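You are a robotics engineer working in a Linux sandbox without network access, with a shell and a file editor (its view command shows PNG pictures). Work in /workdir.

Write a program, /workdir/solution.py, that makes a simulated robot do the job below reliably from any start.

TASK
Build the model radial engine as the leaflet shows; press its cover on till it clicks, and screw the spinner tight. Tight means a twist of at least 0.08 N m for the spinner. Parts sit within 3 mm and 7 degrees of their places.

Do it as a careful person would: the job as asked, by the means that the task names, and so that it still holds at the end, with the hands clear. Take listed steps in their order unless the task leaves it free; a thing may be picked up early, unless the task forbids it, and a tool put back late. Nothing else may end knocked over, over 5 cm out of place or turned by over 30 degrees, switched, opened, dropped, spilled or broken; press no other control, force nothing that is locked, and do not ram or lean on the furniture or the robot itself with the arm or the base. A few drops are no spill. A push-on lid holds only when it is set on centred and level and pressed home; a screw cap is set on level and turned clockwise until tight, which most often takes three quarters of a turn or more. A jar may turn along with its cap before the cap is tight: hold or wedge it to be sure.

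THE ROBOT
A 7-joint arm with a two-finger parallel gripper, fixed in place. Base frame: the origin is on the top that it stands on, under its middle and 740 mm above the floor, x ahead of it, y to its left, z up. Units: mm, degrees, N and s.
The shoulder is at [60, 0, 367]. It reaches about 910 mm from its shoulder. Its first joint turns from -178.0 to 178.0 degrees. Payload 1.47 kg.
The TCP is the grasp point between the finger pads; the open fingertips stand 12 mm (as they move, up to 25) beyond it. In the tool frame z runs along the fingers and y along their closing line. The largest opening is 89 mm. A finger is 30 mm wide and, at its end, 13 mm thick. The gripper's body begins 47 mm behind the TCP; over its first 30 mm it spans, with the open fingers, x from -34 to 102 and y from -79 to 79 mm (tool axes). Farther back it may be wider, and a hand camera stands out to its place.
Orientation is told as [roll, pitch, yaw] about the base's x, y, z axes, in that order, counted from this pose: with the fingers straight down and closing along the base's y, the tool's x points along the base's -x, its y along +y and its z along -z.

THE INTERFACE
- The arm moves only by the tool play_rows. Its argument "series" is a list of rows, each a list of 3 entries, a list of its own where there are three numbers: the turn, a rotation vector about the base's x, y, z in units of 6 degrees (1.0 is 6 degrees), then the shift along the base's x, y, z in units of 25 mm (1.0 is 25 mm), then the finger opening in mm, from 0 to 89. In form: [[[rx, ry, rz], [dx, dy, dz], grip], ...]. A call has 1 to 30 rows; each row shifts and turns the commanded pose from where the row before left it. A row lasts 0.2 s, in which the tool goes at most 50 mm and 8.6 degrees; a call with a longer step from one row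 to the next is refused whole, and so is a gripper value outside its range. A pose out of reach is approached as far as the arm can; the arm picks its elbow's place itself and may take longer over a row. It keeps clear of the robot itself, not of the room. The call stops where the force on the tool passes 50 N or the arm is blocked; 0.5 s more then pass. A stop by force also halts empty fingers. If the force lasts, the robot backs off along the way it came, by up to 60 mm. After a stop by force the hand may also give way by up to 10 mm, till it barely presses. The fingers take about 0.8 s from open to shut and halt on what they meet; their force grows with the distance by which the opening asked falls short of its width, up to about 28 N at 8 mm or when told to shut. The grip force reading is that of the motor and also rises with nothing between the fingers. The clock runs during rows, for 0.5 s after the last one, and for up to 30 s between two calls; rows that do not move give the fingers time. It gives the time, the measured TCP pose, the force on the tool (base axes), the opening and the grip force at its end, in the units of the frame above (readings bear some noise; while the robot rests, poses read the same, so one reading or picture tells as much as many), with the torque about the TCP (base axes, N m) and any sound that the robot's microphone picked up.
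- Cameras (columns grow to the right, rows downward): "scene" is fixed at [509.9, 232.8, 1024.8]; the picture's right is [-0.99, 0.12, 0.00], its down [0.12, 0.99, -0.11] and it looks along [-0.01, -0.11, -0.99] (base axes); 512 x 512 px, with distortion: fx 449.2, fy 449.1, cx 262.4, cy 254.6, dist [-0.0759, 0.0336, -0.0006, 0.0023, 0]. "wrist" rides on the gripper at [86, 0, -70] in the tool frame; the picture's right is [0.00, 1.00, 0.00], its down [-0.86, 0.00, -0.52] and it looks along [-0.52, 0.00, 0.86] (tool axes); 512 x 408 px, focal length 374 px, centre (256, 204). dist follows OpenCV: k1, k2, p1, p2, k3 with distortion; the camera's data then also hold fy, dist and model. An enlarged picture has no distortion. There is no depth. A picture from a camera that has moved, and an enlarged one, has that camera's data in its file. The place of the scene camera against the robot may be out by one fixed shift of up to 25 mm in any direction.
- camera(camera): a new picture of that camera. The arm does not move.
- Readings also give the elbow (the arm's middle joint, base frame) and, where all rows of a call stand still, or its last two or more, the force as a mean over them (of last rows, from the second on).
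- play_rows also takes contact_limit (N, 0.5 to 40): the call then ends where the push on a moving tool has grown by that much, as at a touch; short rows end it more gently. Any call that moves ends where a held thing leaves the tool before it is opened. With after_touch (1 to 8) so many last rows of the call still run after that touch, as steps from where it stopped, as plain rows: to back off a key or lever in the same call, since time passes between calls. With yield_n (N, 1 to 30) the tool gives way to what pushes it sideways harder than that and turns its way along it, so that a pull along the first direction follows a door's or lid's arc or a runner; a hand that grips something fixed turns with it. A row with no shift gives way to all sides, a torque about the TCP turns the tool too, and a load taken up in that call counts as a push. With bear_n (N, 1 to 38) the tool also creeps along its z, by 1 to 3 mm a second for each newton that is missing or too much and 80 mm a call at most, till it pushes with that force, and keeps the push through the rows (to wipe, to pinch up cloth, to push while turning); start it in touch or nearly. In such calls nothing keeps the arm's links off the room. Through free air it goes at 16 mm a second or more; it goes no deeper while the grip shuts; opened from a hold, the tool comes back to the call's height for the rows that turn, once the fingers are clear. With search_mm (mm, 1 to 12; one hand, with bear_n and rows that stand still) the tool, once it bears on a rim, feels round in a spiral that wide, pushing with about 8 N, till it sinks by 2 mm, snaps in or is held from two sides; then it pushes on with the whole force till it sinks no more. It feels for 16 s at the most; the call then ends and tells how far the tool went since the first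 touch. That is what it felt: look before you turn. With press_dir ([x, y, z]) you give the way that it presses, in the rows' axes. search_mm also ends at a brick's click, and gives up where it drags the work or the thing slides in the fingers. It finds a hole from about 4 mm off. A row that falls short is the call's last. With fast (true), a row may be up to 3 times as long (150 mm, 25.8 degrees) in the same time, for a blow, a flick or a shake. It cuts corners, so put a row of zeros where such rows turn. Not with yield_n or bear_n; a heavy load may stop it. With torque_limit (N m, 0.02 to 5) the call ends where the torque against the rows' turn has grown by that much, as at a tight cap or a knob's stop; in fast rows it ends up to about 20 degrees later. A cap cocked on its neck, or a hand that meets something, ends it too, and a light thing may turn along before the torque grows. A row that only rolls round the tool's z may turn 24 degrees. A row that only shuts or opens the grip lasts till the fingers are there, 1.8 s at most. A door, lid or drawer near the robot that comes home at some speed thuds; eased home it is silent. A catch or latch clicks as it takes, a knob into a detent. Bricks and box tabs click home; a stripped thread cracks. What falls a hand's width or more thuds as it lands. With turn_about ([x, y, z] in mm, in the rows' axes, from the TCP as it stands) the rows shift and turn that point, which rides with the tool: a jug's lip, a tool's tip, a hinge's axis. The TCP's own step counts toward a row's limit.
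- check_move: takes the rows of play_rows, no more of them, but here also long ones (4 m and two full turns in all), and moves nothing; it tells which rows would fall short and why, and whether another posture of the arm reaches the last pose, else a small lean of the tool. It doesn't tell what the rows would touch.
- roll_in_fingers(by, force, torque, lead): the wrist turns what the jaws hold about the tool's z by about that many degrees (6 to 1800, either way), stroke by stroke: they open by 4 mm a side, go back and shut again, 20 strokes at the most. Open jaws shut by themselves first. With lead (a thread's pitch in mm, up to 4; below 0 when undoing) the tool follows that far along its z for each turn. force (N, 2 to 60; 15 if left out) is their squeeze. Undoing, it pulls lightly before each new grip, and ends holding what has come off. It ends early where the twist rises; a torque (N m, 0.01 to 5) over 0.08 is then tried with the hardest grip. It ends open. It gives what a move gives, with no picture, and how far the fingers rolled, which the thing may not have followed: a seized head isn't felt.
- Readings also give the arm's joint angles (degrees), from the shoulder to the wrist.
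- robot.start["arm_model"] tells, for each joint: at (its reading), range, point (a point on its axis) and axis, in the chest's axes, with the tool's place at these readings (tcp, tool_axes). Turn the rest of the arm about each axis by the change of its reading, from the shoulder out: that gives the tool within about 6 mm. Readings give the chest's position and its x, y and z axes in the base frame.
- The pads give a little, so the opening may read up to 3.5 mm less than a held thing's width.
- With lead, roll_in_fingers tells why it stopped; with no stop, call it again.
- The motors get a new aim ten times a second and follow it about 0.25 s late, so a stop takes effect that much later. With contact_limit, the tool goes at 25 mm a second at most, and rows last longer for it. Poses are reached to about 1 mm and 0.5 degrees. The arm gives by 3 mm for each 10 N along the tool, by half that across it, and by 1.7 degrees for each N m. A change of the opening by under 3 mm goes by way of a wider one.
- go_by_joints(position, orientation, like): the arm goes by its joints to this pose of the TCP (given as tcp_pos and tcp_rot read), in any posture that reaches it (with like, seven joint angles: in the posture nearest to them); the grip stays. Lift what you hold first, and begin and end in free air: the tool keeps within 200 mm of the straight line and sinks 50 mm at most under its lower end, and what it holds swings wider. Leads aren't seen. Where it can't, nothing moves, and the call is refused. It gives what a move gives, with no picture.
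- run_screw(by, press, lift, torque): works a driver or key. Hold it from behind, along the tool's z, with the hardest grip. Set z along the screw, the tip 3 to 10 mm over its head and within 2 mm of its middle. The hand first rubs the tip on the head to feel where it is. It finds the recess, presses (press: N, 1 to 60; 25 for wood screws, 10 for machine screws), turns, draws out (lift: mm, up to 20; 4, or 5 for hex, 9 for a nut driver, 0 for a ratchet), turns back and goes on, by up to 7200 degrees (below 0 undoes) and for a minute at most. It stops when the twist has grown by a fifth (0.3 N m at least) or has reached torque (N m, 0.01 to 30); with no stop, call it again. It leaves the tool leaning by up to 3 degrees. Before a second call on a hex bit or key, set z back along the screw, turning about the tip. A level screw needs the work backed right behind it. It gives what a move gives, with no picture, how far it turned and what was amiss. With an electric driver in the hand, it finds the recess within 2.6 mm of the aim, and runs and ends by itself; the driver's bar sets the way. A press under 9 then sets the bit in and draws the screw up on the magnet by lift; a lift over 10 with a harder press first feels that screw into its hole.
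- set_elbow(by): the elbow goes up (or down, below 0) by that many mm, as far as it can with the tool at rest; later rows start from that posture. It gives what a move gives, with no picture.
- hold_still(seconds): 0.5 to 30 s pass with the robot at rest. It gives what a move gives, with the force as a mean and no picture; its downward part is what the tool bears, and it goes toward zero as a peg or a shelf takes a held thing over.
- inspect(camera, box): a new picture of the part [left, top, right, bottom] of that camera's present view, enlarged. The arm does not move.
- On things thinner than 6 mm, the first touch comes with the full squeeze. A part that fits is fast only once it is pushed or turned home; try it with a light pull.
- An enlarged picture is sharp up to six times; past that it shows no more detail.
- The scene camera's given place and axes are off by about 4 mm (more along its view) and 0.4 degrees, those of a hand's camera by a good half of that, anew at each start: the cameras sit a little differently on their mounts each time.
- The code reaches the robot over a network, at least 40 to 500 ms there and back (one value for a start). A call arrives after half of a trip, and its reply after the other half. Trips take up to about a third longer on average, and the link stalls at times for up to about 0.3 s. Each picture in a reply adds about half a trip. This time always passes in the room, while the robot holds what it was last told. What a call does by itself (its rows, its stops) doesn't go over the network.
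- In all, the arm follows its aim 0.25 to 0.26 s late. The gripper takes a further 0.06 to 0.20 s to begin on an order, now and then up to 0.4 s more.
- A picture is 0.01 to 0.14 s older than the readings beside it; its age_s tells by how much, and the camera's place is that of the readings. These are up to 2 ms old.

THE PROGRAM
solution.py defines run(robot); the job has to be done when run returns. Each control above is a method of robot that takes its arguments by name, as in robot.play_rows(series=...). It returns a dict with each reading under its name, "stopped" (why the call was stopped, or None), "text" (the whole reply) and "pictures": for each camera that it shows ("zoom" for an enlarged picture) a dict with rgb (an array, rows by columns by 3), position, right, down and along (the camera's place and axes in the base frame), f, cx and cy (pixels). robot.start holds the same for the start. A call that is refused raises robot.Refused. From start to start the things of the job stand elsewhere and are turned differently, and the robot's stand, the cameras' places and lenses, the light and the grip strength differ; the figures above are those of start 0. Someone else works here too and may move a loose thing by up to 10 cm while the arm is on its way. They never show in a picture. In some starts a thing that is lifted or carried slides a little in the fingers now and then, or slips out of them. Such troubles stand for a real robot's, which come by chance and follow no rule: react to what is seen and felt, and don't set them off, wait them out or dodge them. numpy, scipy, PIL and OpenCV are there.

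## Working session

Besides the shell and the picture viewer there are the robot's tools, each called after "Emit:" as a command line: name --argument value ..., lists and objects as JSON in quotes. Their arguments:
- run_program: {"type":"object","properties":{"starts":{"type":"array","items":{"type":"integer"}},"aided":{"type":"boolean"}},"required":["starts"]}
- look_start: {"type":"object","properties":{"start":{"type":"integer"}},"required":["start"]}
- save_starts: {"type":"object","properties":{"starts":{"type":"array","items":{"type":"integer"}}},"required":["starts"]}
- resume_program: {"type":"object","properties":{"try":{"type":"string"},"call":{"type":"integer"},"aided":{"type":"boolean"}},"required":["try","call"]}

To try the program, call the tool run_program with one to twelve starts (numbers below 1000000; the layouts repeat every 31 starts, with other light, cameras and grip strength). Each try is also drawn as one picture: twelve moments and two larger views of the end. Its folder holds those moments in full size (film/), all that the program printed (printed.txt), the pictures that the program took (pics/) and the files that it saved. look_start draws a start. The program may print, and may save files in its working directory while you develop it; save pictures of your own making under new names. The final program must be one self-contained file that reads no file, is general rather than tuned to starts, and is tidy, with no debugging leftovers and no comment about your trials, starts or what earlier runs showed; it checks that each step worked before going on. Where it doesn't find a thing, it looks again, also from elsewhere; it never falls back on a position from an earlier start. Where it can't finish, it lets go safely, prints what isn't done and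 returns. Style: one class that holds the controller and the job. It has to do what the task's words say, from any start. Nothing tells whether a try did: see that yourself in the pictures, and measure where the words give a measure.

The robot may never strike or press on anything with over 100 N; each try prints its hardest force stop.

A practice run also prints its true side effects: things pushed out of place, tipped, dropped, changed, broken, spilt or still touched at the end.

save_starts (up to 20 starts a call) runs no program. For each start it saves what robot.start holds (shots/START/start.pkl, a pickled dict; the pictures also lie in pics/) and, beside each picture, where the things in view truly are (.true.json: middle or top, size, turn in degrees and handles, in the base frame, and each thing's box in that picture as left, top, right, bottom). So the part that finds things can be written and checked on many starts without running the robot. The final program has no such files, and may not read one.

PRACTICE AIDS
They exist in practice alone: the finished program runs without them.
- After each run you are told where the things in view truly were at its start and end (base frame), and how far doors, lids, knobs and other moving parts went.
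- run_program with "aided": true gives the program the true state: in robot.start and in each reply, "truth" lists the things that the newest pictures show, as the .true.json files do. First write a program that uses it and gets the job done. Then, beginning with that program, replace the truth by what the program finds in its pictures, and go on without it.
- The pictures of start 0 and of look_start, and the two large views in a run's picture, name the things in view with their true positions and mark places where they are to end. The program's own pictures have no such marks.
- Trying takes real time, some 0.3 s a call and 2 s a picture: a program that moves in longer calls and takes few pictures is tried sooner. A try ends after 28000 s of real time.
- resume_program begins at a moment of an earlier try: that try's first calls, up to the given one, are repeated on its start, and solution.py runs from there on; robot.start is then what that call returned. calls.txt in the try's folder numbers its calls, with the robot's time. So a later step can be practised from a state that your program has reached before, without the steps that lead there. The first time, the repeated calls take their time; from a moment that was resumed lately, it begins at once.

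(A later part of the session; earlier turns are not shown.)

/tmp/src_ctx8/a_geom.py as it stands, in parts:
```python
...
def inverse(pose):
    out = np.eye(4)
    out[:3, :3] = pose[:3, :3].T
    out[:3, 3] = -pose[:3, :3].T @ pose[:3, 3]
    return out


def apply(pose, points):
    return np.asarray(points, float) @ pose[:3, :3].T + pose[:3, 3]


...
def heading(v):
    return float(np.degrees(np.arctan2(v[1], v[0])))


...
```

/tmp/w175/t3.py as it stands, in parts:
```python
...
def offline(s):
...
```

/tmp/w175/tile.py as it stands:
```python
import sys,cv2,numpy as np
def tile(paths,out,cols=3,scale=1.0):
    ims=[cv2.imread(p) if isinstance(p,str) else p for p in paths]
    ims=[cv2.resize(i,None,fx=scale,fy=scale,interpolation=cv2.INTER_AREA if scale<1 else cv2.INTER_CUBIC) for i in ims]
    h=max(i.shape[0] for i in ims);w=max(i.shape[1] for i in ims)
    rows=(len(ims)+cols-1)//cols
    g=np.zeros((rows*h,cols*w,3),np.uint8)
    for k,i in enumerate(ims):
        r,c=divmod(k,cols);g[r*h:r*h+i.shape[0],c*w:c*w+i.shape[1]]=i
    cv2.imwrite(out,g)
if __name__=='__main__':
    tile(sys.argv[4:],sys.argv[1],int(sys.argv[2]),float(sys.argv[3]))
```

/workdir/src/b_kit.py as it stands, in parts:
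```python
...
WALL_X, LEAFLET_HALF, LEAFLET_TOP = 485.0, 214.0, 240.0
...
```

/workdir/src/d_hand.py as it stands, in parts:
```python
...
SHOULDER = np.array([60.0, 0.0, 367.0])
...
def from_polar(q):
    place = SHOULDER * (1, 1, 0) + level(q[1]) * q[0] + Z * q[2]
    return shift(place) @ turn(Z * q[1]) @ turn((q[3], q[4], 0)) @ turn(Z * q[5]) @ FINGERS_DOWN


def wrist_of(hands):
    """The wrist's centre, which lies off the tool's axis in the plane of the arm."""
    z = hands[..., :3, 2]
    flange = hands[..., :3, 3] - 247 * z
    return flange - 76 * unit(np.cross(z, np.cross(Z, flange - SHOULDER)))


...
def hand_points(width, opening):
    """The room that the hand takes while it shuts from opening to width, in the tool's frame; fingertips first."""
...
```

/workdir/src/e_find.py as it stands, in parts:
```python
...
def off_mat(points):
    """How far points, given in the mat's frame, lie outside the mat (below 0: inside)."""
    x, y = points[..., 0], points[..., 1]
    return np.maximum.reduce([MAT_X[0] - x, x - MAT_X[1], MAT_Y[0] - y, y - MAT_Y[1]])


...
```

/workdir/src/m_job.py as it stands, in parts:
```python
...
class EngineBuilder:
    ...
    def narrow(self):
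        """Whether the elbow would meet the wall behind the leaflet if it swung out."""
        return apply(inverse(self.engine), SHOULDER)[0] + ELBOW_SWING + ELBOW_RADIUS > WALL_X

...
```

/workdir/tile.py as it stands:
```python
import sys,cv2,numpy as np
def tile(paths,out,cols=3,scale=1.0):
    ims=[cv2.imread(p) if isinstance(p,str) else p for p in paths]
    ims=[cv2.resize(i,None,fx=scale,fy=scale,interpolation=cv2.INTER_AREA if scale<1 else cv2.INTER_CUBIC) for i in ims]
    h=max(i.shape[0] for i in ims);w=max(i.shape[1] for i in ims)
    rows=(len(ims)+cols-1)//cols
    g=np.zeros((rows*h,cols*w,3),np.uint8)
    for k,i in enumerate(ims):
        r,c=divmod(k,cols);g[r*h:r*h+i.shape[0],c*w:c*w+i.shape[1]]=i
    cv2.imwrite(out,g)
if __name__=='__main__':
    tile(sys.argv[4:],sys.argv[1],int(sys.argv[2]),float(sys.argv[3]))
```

View /tmp/a.jpg

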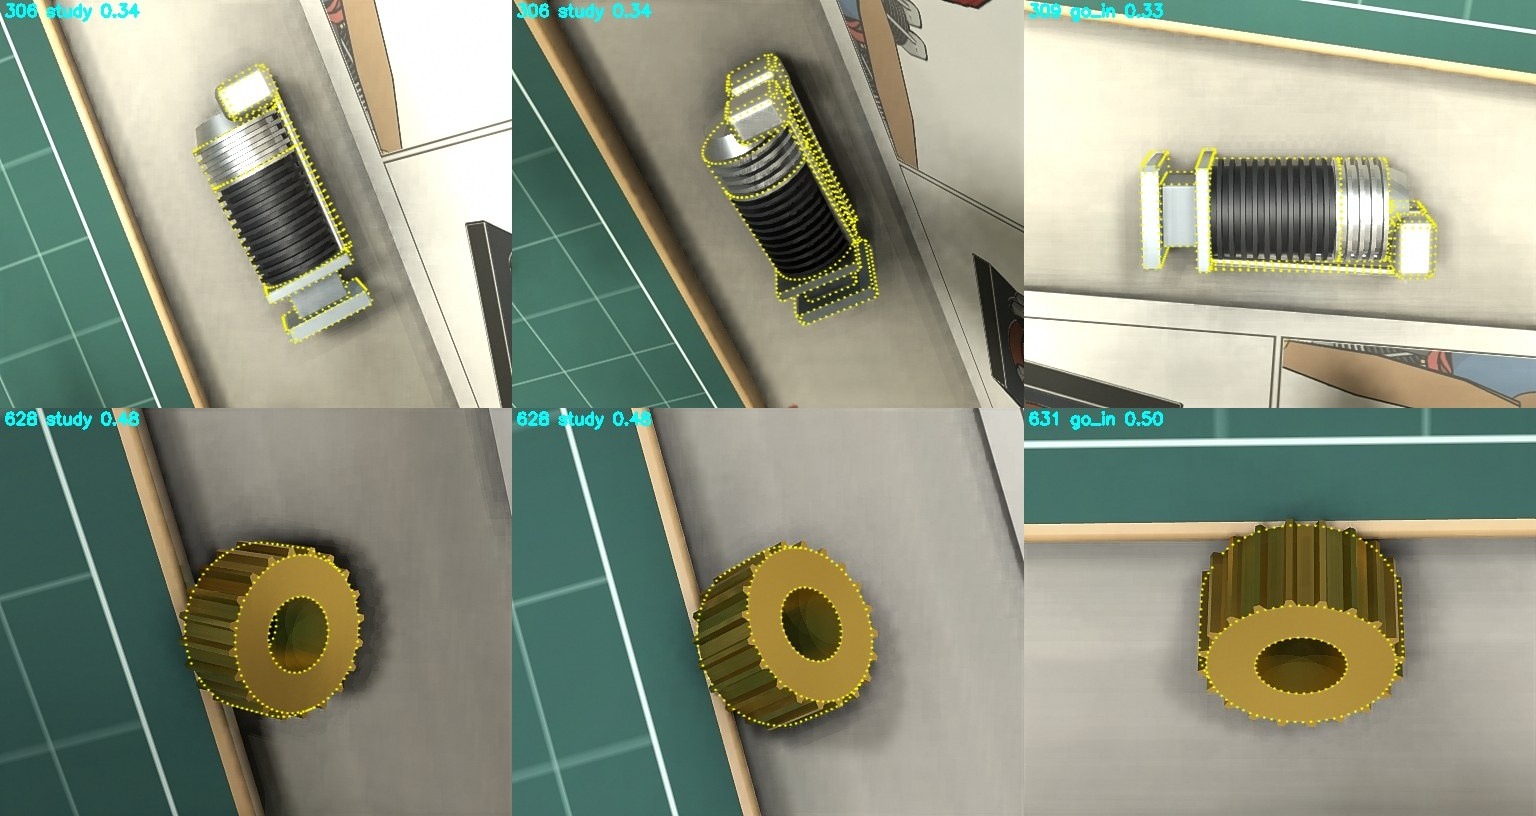

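```bash
cd /workdir && cat src/e_find.py; python3 - <<'E'
import json,glob
for s in (2,12):
    f=glob.glob(f'shots/{s}/pics/*scene.true.json')
    if f:
        d=json.load(open(f[0]))
        for t in (d if isinstance(d,list) else d.get('things',d)):
            if 'leaf' in str(t).lower() or 'mat' in str(t).lower(): print(s,t)
E
sed -n 308,311p runs/041_start157/calls.txt | cut -c1-600
```

```text
# ---------------------------------------------------------------- finding loose parts
# Plans are pictures of the mat's plane with 1 mm cells; columns run along the mat's x, rows along its y.

PLAN_X, PLAN_Y = np.arange(-200.0, 330.0), np.arange(-410.0, 410.0)
PLAN = np.dstack([*np.meshgrid(PLAN_X, PLAN_Y), np.zeros((len(PLAN_Y), len(PLAN_X)))])


def off_mat(points):
    """How far points, given in the mat's frame, lie outside the mat (below 0: inside)."""
    x, y = points[..., 0], points[..., 1]
    return np.maximum.reduce([MAT_X[0] - x, x - MAT_X[1], MAT_Y[0] - y, y - MAT_Y[1]])


def ramp(value, low, high):
    return np.clip((value - low) / (high - low), 0, 1).astype(np.float32)


def backdrop(tone, zone):
    """The slowly changing colour that most of the zone has."""
    small, zone = tone[::4, ::4], zone[::4, ::4]
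    colour = plain = np.median(small[zone], axis=0) if zone.any() else np.zeros(3, np.float32)
    for _ in range(6):
        change = small - colour
        weight = (zone & (np.abs(change.mean(2)) < 0.13) & (change.std(2) < 0.035)).astype(np.float32)
        colour = ((cv2.GaussianBlur(small * weight[..., None], (0, 0), 4) + 1e-4 * plain)
                  / (cv2.GaussianBlur(weight, (0, 0), 4)[..., None] + 1e-4))
    return cv2.resize(colour.astype(np.float32), tone.shape[1::-1])


def make_plan(views, mat):
    """Maps of the plan: which view shows a cell best, and how much the cell stands out from mat and table."""
    rgb, odd = np.zeros(PLAN.shape, np.float32), np.zeros(PLAN.shape[:2], np.float32)
    source, margin, outside = np.zeros(odd.shape, int), np.zeros(odd.shape), off_mat(PLAN)
    for number, view in enumerate(views):
        flat, inside = plane_picture(view, mat, PLAN_X, PLAN_Y)
        tone = np.log(cv2.medianBlur(flat, 5).astype(np.float32) + 20)
        strange = np.ones(odd.shape, np.float32)
        for zone, near, limit in ((outside < -3, outside < 5, 0.5), ((outside > 3) & (outside < 45), outside > -5, 0.3)):
            change = tone - backdrop(tone, zone & inside)
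            strange[near] = np.minimum(strange, ramp(np.abs(change.mean(2)) + 2.5 * change.std(2), limit / 2, limit))[near]
        depth = ndimage.distance_transform_edt(np.pad(inside, 1))[1:-1, 1:-1]
        better = depth > margin
        rgb[better], odd[better], source[better], margin[better] = flat[better], strange[better], number, depth[better]
    light, window = np.log(rgb.mean(2) + 20), np.ones((7, 7))
    contrast = cv2.dilate(light, window) - cv2.erode(light, window)
    red, green, blue = np.moveaxis(cv2.blur(rgb, (3, 3)) + 5, -1, 0)
    solid = np.where(abs(outside) < 4, cv2.morphologyEx(odd, cv2.MORPH_OPEN, np.ones((4, 4))), odd)
    specks = cv2.erode(cv2.morphologyEx(ramp(contrast, 0.12, 0.22), cv2.MORPH_CLOSE, np.ones((7, 7))), np.ones((9, 9))) * (outside > 7)
    solid[:, odd.mean(0) > 0.85] = specks[:, odd.mean(0) > 0.85] = 0
    busy = cv2.morphologyEx(solid * ramp(contrast, 0.2, 0.5), cv2.MORPH_CLOSE, np.ones((3, 3)))
    return Record(source=source, odd=np.maximum(odd, ramp(contrast, 0.08, 0.16)), cues={
        "solid": np.maximum(solid, 0.8 * specks), "busy": np.maximum(busy, 0.8 * specks),
        "warm": solid * ramp(red / blue, 1.35, 1.7), "red": solid * ramp(red / green, 1.5, 2.0),
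        "blue": solid * ramp(blue / green, 1.15, 1.35), "pale": solid * ramp(np.minimum(red, blue), 60, 100)})


def find_leaflet(plan, mat):
    """The leaflet's frame: under the middle of its lower edge, with x pointing the way it leans."""
    grid = np.dstack([*np.meshgrid(np.arange(-100, 101.0), np.arange(-250, 251.0)), np.zeros((501, 201))])
    marks = cv2.morphologyEx(plan.odd, cv2.MORPH_CLOSE, np.ones((11, 11))) * (PLAN_X > MAT_X[1] + 12)
    marks *= clearance(np.zeros((2000, 2000)), apply(mat, PLAN)[..., None, :]) > 0
    best = (-1.0, None)
    for yaw in range(-20, 21):
        x, y, _ = np.moveaxis(apply(turn(-Z * yaw), grid), -1, 0)
        stencil = np.where((x > 0) & (abs(y) < LEAFLET_HALF), 1.0, -1.0) * ((abs(x) < 20) & (abs(y) < LEAFLET_HALF + 25))
        score = cv2.filter2D(marks, -1, stencil.astype(np.float32), borderType=cv2.BORDER_CONSTANT) / (40 * LEAFLET_HALF)
        score[abs(PLAN_Y) > 130] = -1
        cell = np.unravel_index(score.argmax(), score.shape)
        if score.max() > best[0]:
            best = (score.max(), mat @ shift(PLAN[cell] + (3, 0, -MAT_TOP)) @ turn(Z * yaw))
    return best[1] if best[0] > 0.4 else None


def shadow_on_plan(points, view, mat):
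    """The plan's cells (column, row) at which a view shows these points."""
    eye, points = apply(inverse(mat), view.eye), apply(inverse(mat), points)
    return (eye + (points - eye) * eye[2] / (eye[2] - points[..., 2:]))[..., :2] - PLAN[0, 0, :2]


def painted(size, triangles):
    mask = np.zeros(size, np.uint8)
    for corners in np.rint(triangles * 8).astype(np.int32):
        cv2.fillConvexPoly(mask, corners, 1, shift=3)
    return mask


def mat_share(model, pose, view):
    """How much of the shape's place in the view shows the green mat instead."""
    inside = cv2.erode(painted(view.rgb.shape[:2], project(view, apply(pose, model.triangles))), np.ones((3, 3))) > 0
    return float(np.mean(greenness(view.rgb[inside]) > 0.1)) if inside.any() else 0.0


def overflow(model, pose, view):
    """How much of the band just outside the shape's place in the view is covered with edges."""
    outside = ndimage.distance_transform_edt(1 - painted(view.rgb.shape[:2], project(view, apply(pose, model.triangles))))
    band = abs(outside * distance(pose[:3, 3], view.eye) / view.f - 2.5) < 1.5
    steps = cv2.morphologyEx(view.tone.mean(2), cv2.MORPH_GRADIENT, np.ones((3, 3)))
    return float(ramp(steps[band], 5, 12).mean()) if band.any() else 0.0


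def spots(cue, part, count):
    """The places (cell, turn in degrees) where the part's top view covers most of the cue and little lies round it."""
    half = int(part.radius) + 8
    yaws = np.arange(0, 180, 300 / part.radius) if part.period in (180, 360) else [0]
    scores = []
    for yaw in yaws:
        inner = painted((2 * half + 1,) * 2, apply(turn(Z * yaw), part.rough.triangles)[..., :2] + half)
        outer = cv2.dilate(inner, np.ones((15, 15))) - cv2.dilate(inner, np.ones((7, 7)))
        scores.append(cv2.filter2D(cue, -1, inner / inner.sum() - 0.7 * outer / outer.sum(), borderType=cv2.BORDER_CONSTANT))
    score = np.max(scores, axis=0) * (off_mat(PLAN) < 90)
    found = []
    while len(found) < count and score.max() > 0.45:
        cell = np.unravel_index(score.argmax(), score.shape)
        found.append((cell, yaws[np.argmax([s[cell] for s in scores])], float(score[cell])))
        cv2.circle(score, (int(cell[1]), int(cell[0])), int(np.clip(part.radius, 14, 24)), 0, -1)
    return found


def sunk(part, pose, mat):
    """How far the part reaches below the mat or the table (below 0: it is above them)."""
    points = apply(inverse(mat) @ pose, part.model.points)
    return float(np.max(np.minimum(-off_mat(points) * 3, 0).clip(-MAT_TOP) - points[:, 2]))


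def resting_poses(part, rest, place, eye, mat, yaw=None):
    """Ways for a part that is seen at place from eye to lie on the mat, on the table or across the mat's edge."""
    local = apply(inverse(mat), place)
    outside = off_mat(local)
    outward = unit([off_mat(local + d) - off_mat(local - d) for d in (8 * X, 8 * Y)] + [0]) @ mat[:3, :3].T
    rolled = not part.period and abs(rest[2, 2]) < 0.5
    stances = [(0, MAT_TOP + height) for height in {0, part.raised} if outside < 12] + [(0, 0)] * int(outside > -8)
    if -10 < outside < part.radius + 10 and not rolled:
        stances += [(part.tilt * share, 0) for share in (0.3, 0.55, 0.8, 1)]
    step = np.clip(200 / part.radius, 2, 15)
    yaws = np.arange(0, 360 if rolled else part.period or 1, step)
    if yaw is not None:
        yaws = yaws[abs(wrap(yaws - yaw, 180)) < 2.1 * step]
    poses = []
    for spin, (tilt, floor) in itertools.product(yaws, stances):
        pose = shift(place) @ turn(np.cross(Z, outward) * tilt) @ turn(Z * spin) @ rest @ shift(-part.middle)
        rise = floor - apply(pose, part.rough.points)[:, 2].min()
        poses.append(shift((eye - place) / (eye - place)[2] * rise) @ pose)
    return poses


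def doubt_on_mat(part, pose, views, mat):
    """What speaks against a part lying in that pose."""
    return (0.01 * abs(sunk(part, pose, mat) + part.raised) + 0.4 * mat_share(part.rough, pose, views[0])
            + sum(0.7 * overflow(part.rough, pose, view) for view in views[1:2]) + 0.1 * (pose[2, 2] < 0.5 and not part.period))


def lying_fits(part, place, views, mat, yaw=None, span=9, keep=2):
    """Likely poses, with their matches, of a part that lies near place in one of its usual ways."""
    belief = np.diag([0, 0, 1, 0.1, 0.1, 0]) if len(views) == 1 else np.diag([0, 0, 0.1, 0.01, 0.01, 0])
    fits = []
    for rest in part.rests:
        guesses = resting_poses(part, rest, place, views[0].eye, mat, yaw)
        count = keep * (1 + (rest[2, 2] > 0.5 or len(views) > 1))
        poses = search(part.rough, guesses, views, apply(guesses[0], part.middle), span, part.cell, count)
        fits += [fit(part.model, pose, views, prior=(pose, belief)) for pose in poses]
    return fits


def tumbled_fits(part, place, views, span=12):
    """Likely poses, with their matches, of a part near place that may be turned in any way."""
    step = np.clip(420 / part.radius, 7, 15)
    count = int(41253 / step ** 2)
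    heights = 1 - (2 * np.arange(count) + 1) / count
    axes = [level(137.508 * k) * np.sqrt(1 - z * z) + Z * z for k, z in enumerate(heights)
            if (part.radius < 40 or abs(z) > 0.64) and (z > 0 or part.name not in REVERSIBLE)]
    guesses = [shift(place) @ turn(swing(Z, axis)) @ turn(Z * spin) @ shift(-part.middle)
               for axis in axes for spin in np.arange(0, part.period or 1, step)]
    poses = []
    for view in views:
        ray = (view.eye - place) / (view.eye - place)[2]
        poses += [shift(ray * rise) @ pose for pose in search(part.rough, guesses, [view], place, span, part.cell, 50)
                  for rise in range(-12, 13, 3)]
    fits = []
    for pose in search(part.rough, poses, views, place, 3, part.cell, 120):
        if len(fits) < 30 and all(np.abs(apply(pose - other, 15 * np.eye(3))).max() > 3.5 for other, _ in fits):
            fits.append((pose, fit(part.model, pose, views, (2, 1.2, 0.6, 0.3, 0.15))))
    return [result for _, result in fits]


def likeliest(part, fits, views, mat):
    return max(fits, key=lambda entry: entry[1] - doubt_on_mat(part, entry[0], views, mat))


def find_parts(views, plan, mat, known, wanted, doubted):
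    """Loose parts in the survey's views. known: (pose, shape) of other things; wanted: (part, count) pairs;
    doubted: places where something was taken for a part before. Small parts look alike and compete for their places."""
    free, items = np.ones(plan.odd.shape, np.float32), []

    def explain(pose, model):
        cell = np.clip(np.rint(apply(inverse(mat), pose[:3, 3]) - PLAN[0, 0]).astype(int)[1::-1], 0, np.array(free.shape) - 1)
        triangles = shadow_on_plan(apply(pose, model.triangles), views[plan.source[tuple(cell)]], mat)
        free[cv2.dilate(painted(free.shape, triangles), np.ones((7, 7))) > 0] = 0

    def candidates(part, count):
        for cell, yaw, score in spots(plan.cues[part.cue] * free, part, count + (5 if part.radius < 15 else 2)):
            view, yaw = views[plan.source[cell]], yaw + heading(mat[:3, 0]) if part.name in ("cylinder", "propeller") else None
            pose, match = likeliest(part, lying_fits(part, apply(mat, PLAN[cell]), [view], mat, yaw), [view], mat)
            middle = apply(pose, part.middle)
            if match + score > part.match + 0.55 and mat_share(part.model, pose, view) < 0.25:
                doubt = 0.25 * (pose[2, 2] < 0.5) + 0.4 * sum(distance(middle, place) < 14 for place in doubted)
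                yield Record(part=part, pose=pose, middle=middle, match=match, merit=match + score - doubt, studied=False)

    for pose, model in known:
        explain(pose, model)
    for _, group in itertools.groupby(wanted, lambda entry: entry[0].radius < 14 or entry[0].name):
        missing, chosen = {part.name: (part, count) for part, count in group}, []
        for item in sorted((item for entry in missing.values() for item in candidates(*entry)), key=lambda item: -item.merit):
            apart = all(distance(item.middle, other.middle) > min(item.part.radius + other.part.radius - 3, 20) for other in chosen)
            if apart and sum(other.part is item.part for other in chosen) < missing[item.part.name][1]:
                explain(item.pose, item.part.model)
                chosen.append(item)
        items += chosen
    return items


def changed(now, before):
    """Where a view of the engine differs from an earlier one from the same viewpoint."""
    rays = np.dstack([*np.meshgrid(*[(np.arange(n) - c) / now.f for n, c in zip(now.rgb.shape[1::-1], now.centre)]), np.ones(now.rgb.shape[:2])]) @ now.axes
    points = now.eye + rays * (MAT_TOP + 35 - now.eye[2]) / rays[..., 2:]
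    new = np.log(cv2.GaussianBlur(now.rgb.astype(np.float32), (0, 0), 1.0) + 25)
    gaps, window = [], np.ones((3, 3))
    for motion in (np.eye(4), before.engine @ inverse(now.engine)):
        old = pixels(np.log(cv2.GaussianBlur(before.rgb.astype(np.float32), (0, 0), 1.0) + 25), project(before, apply(motion, points)))
        old += np.median(new - old, axis=(0, 1))
        gap = new - np.clip(new, cv2.erode(old, window), cv2.dilate(old, window)) + np.clip(old, cv2.erode(new, window), cv2.dilate(new, window)) - old
        gaps.append(np.abs(gap.mean(2)) + 3 * gap.std(2))
    mask = cv2.morphologyEx(np.uint8(np.minimum(*gaps) > 0.25), cv2.MORPH_OPEN, window)
    return cv2.morphologyEx(mask, cv2.MORPH_CLOSE, cv2.getStructuringElement(cv2.MORPH_ELLIPSE, (11, 11)))


def lumps(part, views, changes, heights):
    """Up to two places on or against the engine where both views show a change of about the part's size."""
    steps, side = np.arange(-100, 101, 2.5), int(part.radius * 0.8) | 1
    grid = apply(views[0].engine, np.stack(np.meshgrid(steps, steps, np.arange(1, 135, 2.5), indexing="ij"), -1))
    filled = (grid[..., 2] > height_under(heights, grid)) & (grid[..., 2] < height_under(widened(heights, 20), grid) + 30)
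    for view, change in zip(views, changes):
        filled &= pixels(np.pad(change[1:-1, 1:-1], 1), project(view, grid).reshape(len(grid), -1, 2)).reshape(filled.shape) > 0
    bulk = ndimage.uniform_filter(filled.astype(np.float32), side, mode="constant") * (2.5 * side) ** 3
    found = []
    while len(found) < 2 and bulk.max() > 0.1 * ConvexHull(part.rough.points).volume:
        place = peak = grid[np.unravel_index(bulk.argmax(), bulk.shape)]
        for _ in range(4):
            near = filled & (np.linalg.norm(grid - place, axis=-1) < part.radius * 1.2 + 3)
            place = grid[near].mean(0) if near.any() else place
        bulk[np.linalg.norm(grid - peak, axis=-1) < part.radius * 1.2 + 3] = 0
        if distance(place[:2], views[0].engine[:2, 3]) < 90 and all(distance(place, other) > part.radius for other in found):
            found.append(place)
    return found


def agreement(part, pose, views, changes, others):
    """How much of the part in that pose, as far as the others do not hide it, lies on the changes in the views."""
    points = apply(pose, part.rough.triangles.mean(1))
    points, hiding = np.vstack([points, apply(pose, part.rough.points)]), np.vstack([apply(p, m.triangles) for p, m in others])
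    marks = [pixels(cv2.dilate(change, np.ones((5, 5))), project(view, points[~hidden(view.eye, points, hiding, 2.0)])[None]).ravel()
             for view, change in zip(views, changes)]
    return float(np.concatenate(marks).sum() / max(sum(map(len, marks)), len(points) * 0.8))
308 611.9 s play_rows
309 612.0 s inspect
310 614.2 s play_rows
311 615.5 s play_rows
```

```bash
cd /workdir && cat dev.py | head -40; ls runs/041_start157/*.pkl | grep state | tr '\n' ' '; ls runs/041_start167/*.pkl | grep state | tr '\n' ' '; cat > t18.py <<'E'
from dev import *
for run,st,q,p,w in (('041_start157','0300',[430,-20,38,19,11,298],[465.4,-160.5,77.3],65),('041_start167','0622',[466,-16,32,17,6,285],[508.6,-133.8,44.4],30)):
    S=pickle.load(open(f'runs/{run}/state{st}.pkl','rb'))['s']; L=S['leaflet']; E=S['engine']
    h=from_polar(np.array(q,float)); h[:3,3]=p
    P=apply(inverse(L)@h,hand_points(w,w)); gap=P[:,2]-np.where(P[:,0]>0,P[:,0]+8,-10)
    k=np.argsort(gap)[:5]
    print('leaflet in E',(inverse(E)@L)[:3,3].round(1),heading((inverse(E)@L)[:3,0]))
    for i in k: print(P[i].round(1),gap[i].round(1),hand_points(w,w)[i].round(0))
    print('wrist',apply(inverse(L),wrist_of(h)).round())
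E
python3 t18.py; ls runs/041_start157/pics | sed -n 1,40p | tr '\n' ' '
```

```text
import json,glob,pickle,numpy as np,cv2,time
np.set_printoptions(precision=2,suppress=True,linewidth=150)
for f in sorted(glob.glob('/workdir/src/[a-y]_*.py')): exec(compile(open(f).read(),f,'exec'))
from tile import tile
def draw(model,pose,view,col=(0,255,255),im=None,up=1):
    if im is None: im=cv2.resize(view.rgb[:,:,::-1],None,fx=up,fy=up,interpolation=cv2.INTER_CUBIC).copy()
    i=outline(model,apply(inverse(pose),view.eye)); P=apply(pose,model.points[i])
    if view.hiding is not None: P=P[~hidden(view.eye,P,view.hiding)]
    for u,v in (project(view,P)+.5)*up-.5: cv2.circle(im,(int(u*16),int(v*16)),12,col,-1,cv2.LINE_AA,4)
    return im
def ps(p): return f"{p[:3,3]} yaw {heading(p[:3,0]):.2f} tilt {angle(p[:3,2],Z):.2f}"
def fit_dims(make,dims,pose,pics,error,free_pose=range(6),free_cam=False,sigmas=(1.2,.8,.5,.3,.2,.12,.12),fixed=()):
    dims=dict(dims); names=[k for k in dims if k not in fixed]; d0=dict(dims); n=len(names)
    for sigma in sigmas:
      for rep in range(2):
        m=make(**dims); D=[]
        for k in names:
            m2=make(**{**dims,k:dims[k]+.002}); dist,j=cKDTree(np.c_[m2.points,np.abs(m2.tangents)]).query(np.c_[m.points,np.abs(m.tangents)]); D.append((m2.points[j]-m.points)/.002*(dist<.02)[:,None])
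        D=np.array(D).reshape(n,len(m.points),3); tree=cKDTree(m.points)
        E=[find_edges(m,pose,make_view(p,error),3*sigma) for p in pics]; I=[tree.query(e.points)[1] for e in E]; base=[e.points.copy() for e in E]
        dd=np.zeros(n)
        for it in range(4):
            lhs=np.diag(np.r_[np.full(6,.01),np.full(3,.01),np.full(3,1),np.full(n,.3)]); rhs=np.zeros(12+n); W=[];M=[]
            for e,i,b,p in zip(E,I,base,pics):
                v=make_view(p,error); e.points=b+np.einsum('k,kij->ij',dd,D[:,i])
                miss,w,P,g=edge_terms(e,pose,v,sigma)
                rows=np.c_[g,np.radians(np.cross(P-pose[:3,3],g)),-g@v.axes.T,np.radians(np.cross(P-v.eye,g))@v.axes.T,np.einsum('kij,ij->ik',D[:,i],g@pose[:3,:3])]
                t=w/(4*sigma)**2; lhs+=rows.T@(rows*t[:,None]); rhs+=rows.T@(t*miss); W.append(w); M.append(miss)
            fr=list(free_pose)+(list(range(6,12)) if free_cam else [])+list(range(12,12+n))
            s=np.zeros(12+n); s[fr]=np.linalg.solve(lhs[np.ix_(fr,fr)],rhs[fr])
            pose=nudged(pose,s[:6]); error=error+s[6:12]; dd+=s[12:]
        for k,x in zip(names,dd): dims[k]+=x
    print(ps(pose),'err',error,'match',np.array([w.mean() for w in W]),'rms',np.sqrt(np.average(np.concatenate(M)**2,weights=np.concatenate(W))).round(3)); print({k:round(float(v),2) for k,v in dims.items()})
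    return dims,pose,error
def load_pic(png):
    d=json.load(open(png[:-4]+'.json')); d={k:(np.array(v) if isinstance(v,list) else v) for k,v in d.items()}
    d['rgb']=cv2.imread(png)[:,:,::-1].copy(); return d
def load_survey(s):
    r=sorted(glob.glob(f'/workdir/runs/00[89]_start{s}'))[-1]; st=pickle.load(open(r+'/state.pkl','rb'))
    return st['engine'],[make_view(load_pic(p),st['err']) for p in sorted(glob.glob(r+'/pics/*zoom.png'))[-6:]],st['err']
runs/041_start157/state0037.pkl runs/041_start157/state0070.pkl runs/041_start157/state0101.pkl runs/041_start157/state0156.pkl runs/041_start157/state0189.pkl runs/041_start157/state0246.pkl runs/041_start157/state0300.pkl runs/041_start157/state0374.pkl runs/041_start157/state0446.pkl runs/041_start157/state0484.pkl runs/041_start157/state0537.pkl runs/041_start157/state0569.pkl runs/041_start157/state0602.pkl runs/041_start157/state0632.pkl runs/041_start157/state0666.pkl runs/041_start157/state0700.pkl runs/041_start157/state0744.pkl runs/041_start157/state0783.pkl runs/041_start167/state0037.pkl runs/041_start167/state0089.pkl runs/041_start167/state0120.pkl runs/041_start167/state0191.pkl runs/041_start167/state0224.pkl runs/041_start167/state0254.pkl runs/041_start167/state0287.pkl runs/041_start167/state0319.pkl runs/041_start167/state0346.pkl runs/041_start167/state0406.pkl runs/041_start167/state0446.pkl runs/041_start167/state0481.pkl runs/041_start167/state0511.pkl runs/041_start167/state0547.pkl runs/041_start167/state0622.pkl runs/041_start167/state0679.pkl runs/041_start167/state0711.pkl runs/041_start167/state0753.pkl runs/041_start167/state0786.pkl leaflet in E [231.3  -0.9  -9.9] 3.016667058391839
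[ 10.  -48.3  53.7] 35.7 [-15. -46.  20.]
[  9.7 -45.3  53.6] 35.9 [-15. -42.  20.]
[  9.4 -42.4  53.6] 36.2 [-15. -40.  20.]
[  9.2 -39.4  53.5] 36.4 [-15. -36.  20.]
[  8.9 -36.4  53.5] 36.6 [-15. -34.  20.]
wrist [ 50. -53. 326.]
leaflet in E [214.   11.9 -10.1] -0.9794517119328916
[ 1.3  3.8 28.5] 19.2 [-15.  29.  11.]
[ 1.3 -2.7 28.6] 19.3 [-15.  22.  11.]
[ 1.3 -9.2 28.8] 19.5 [-15.  16.  11.]
[  1.1 -41.2  29.6] 20.4 [-15. -16.  11.]
[  1.1 -47.7  29.7] 20.6 [-15. -22.  11.]
wrist [ 36. -88. 291.]
000_scene.json 000_scene.png 000_wrist.json 000_wrist.png 001_zoom.json 001_zoom.png 008_wrist.json 008_wrist.png 009_zoom.json 009_zoom.png 013_zoom.json 013_zoom.png 016_zoom.json 016_zoom.png 020_zoom.json 020_zoom.png 023_zoom.json 023_zoom.png 027_zoom.json 027_zoom.png 031_zoom.json 031_zoom.png 034_zoom.json 034_zoom.png 035_zoom.json 035_zoom.png 039_zoom.json 039_zoom.png 040_zoom.json 040_zoom.png 043_zoom.json 043_zoom.png 044_zoom.json 044_zoom.png 048_zoom.json 048_zoom.png 051_zoom.json 051_zoom.png 055_zoom.json 055_zoom.png 
```

```bash
cd /workdir && cp -r src /tmp/src_ctx9 && cat > t19.py <<'E'
from t3 import *
for s in range(32,47):
    j=offline(s); E=j.engine
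    near=sorted(j.loose,key=lambda i:i.middle[0])[:3]
    print(s%31,E[:2,3].round(),round(heading(E[:3,0])),'wall',round(WALL_X-apply(inverse(E),SHOULDER)[0]),j.narrow(),[(i.part.name[:5],i.middle[:2].round().tolist(),round(float(off_mat(apply(inverse(E),i.middle))))) for i in near])
E
python3 t19.py; cat src/a_geom.py | sed -n 1,80p
```

```text
1 [520. 121.] -90 wall 366 False [('cylin', [220.0, 64.0], 2), ('cylin', [245.0, 233.0], -22), ('cylin', [314.0, 118.0], -92)]
2 [470.  70.] -90 wall 415 False [('cylin', [159.0, 122.0], 13), ('cylin', [179.0, 25.0], -7), ('prope', [280.0, -87.0], -19)]
3 [470.  70.] -90 wall 414 False [('cylin', [163.0, 75.0], 9), ('cylin', [247.0, 136.0], -69), ('cylin', [256.0, 223.0], 18)]
4 [470. 271.] -90 wall 213 True [('cylin', [172.0, 284.0], 0), ('cylin', [183.0, 203.0], -11), ('cylin', [252.0, 349.0], -57)]
5 [520. 121.] -90 wall 365 False [('prope', [247.0, -42.0], -14), ('cylin', [289.0, 26.0], -68), ('cylin', [305.0, 109.0], -83)]
6 [421. 220.] -90 wall 264 True [('cylin', [122.0, 317.0], 1), ('cylin', [184.0, 265.0], -62), ('cylin', [193.0, 384.0], 29)]
7 [470.  70.] -90 wall 416 False [('cylin', [150.0, 199.0], 22), ('cylin', [155.0, 75.0], 17), ('cylin', [178.0, -24.0], -5)]
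8 [471. 170.] -90 wall 316 True [('spinn', [184.0, 194.0], -12), ('cylin', [197.0, 90.0], -24), ('cylin', [253.0, 140.0], -81)]
9 [469. 168.] -90 wall 318 True [('cylin', [158.0, 321.0], 19), ('cylin', [159.0, 238.0], 13), ('cylin', [179.0, 107.0], -8)]
10 [470. 171.] -90 wall 312 True [('prope', [173.0, 69.0], -2), ('cylin', [183.0, 258.0], -11), ('spinn', [257.0, 170.0], -85)]
11 [ 311. -353.] -135 wall 558 False [('cylin', [18.0, -239.0], -9), ('cylin', [61.0, -294.0], -41), ('cylin', [105.0, -203.0], -45)]
12 [520.  70.] -90 wall 417 False [('cylin', [211.0, 128.0], 11), ('prope', [280.0, -116.0], 9), ('small', [335.0, 202.0], -2)]
13 [520. 169.] -90 wall 317 True [('cylin', [185.0, 259.0], 37), ('spinn', [234.0, 103.0], -12), ('cylin', [279.0, 311.0], 7)]
14 [519.  70.] -90 wall 415 False [('cylin', [222.0, -19.0], -1), ('cylin', [268.0, 199.0], -5), ('cylin', [302.0, 19.0], -80)]
15 [520. 171.] -90 wall 314 True [('cylin', [231.0, 332.0], 26), ('prope', [269.0, 76.0], -47), ('cylin', [296.0, 343.0], 37)]
import functools
import itertools
import re
from types import SimpleNamespace as Record

import cv2
import numpy as np
from scipy import ndimage
from scipy.spatial import ConvexHull, cKDTree
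from scipy.spatial.transform import Rotation

# ---------------------------------------------------------------- poses (4 x 4; mm, degrees)

X, Y, Z = np.eye(3)


def unit(v):
    v = np.asarray(v, float)
    return v / np.maximum(np.linalg.norm(v, axis=-1, keepdims=True), 1e-12)


def shift(x, y=None, z=None):
    pose = np.eye(4)
    pose[:3, 3] = x if y is None else (x, y, z)
    return pose


def turn(rotvec, about=(0, 0, 0)):
    pose = np.eye(4)
    pose[:3, :3] = Rotation.from_rotvec(np.asarray(rotvec, float), degrees=True).as_matrix()
    pose[:3, 3] = about - pose[:3, :3] @ about
    return pose


def inverse(pose):
    out = np.eye(4)
    out[:3, :3] = pose[:3, :3].T
    out[:3, 3] = -pose[:3, :3].T @ pose[:3, 3]
    return out


def apply(pose, points):
    return np.asarray(points, float) @ pose[:3, :3].T + pose[:3, 3]


def rotvec_between(a, b):
    """The turn, about the base axes, that takes pose a to pose b."""
    return Rotation.from_matrix(b[:3, :3] @ a[:3, :3].T).as_rotvec(degrees=True)


def swing(a, b):
    """The least turn that takes direction a to direction b."""
    axis = np.cross(a, b)
    return unit(axis) * np.degrees(np.arctan2(np.linalg.norm(axis), np.dot(a, b)))


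def angle(a, b):
    return float(np.degrees(np.arccos(np.clip(np.dot(unit(a), unit(b)), -1, 1))))


def wrap(degrees, period=360.0):
    return (degrees + period / 2) % period - period / 2


def heading(v):
    return float(np.degrees(np.arctan2(v[1], v[0])))


def level(degrees):
    return np.array([np.cos(np.radians(degrees)), np.sin(np.radians(degrees)), 0.0])


def distance(a, b):
    return float(np.linalg.norm(np.asarray(a, float) - b))


# ---------------------------------------------------------------- shapes


def convex(points):
```

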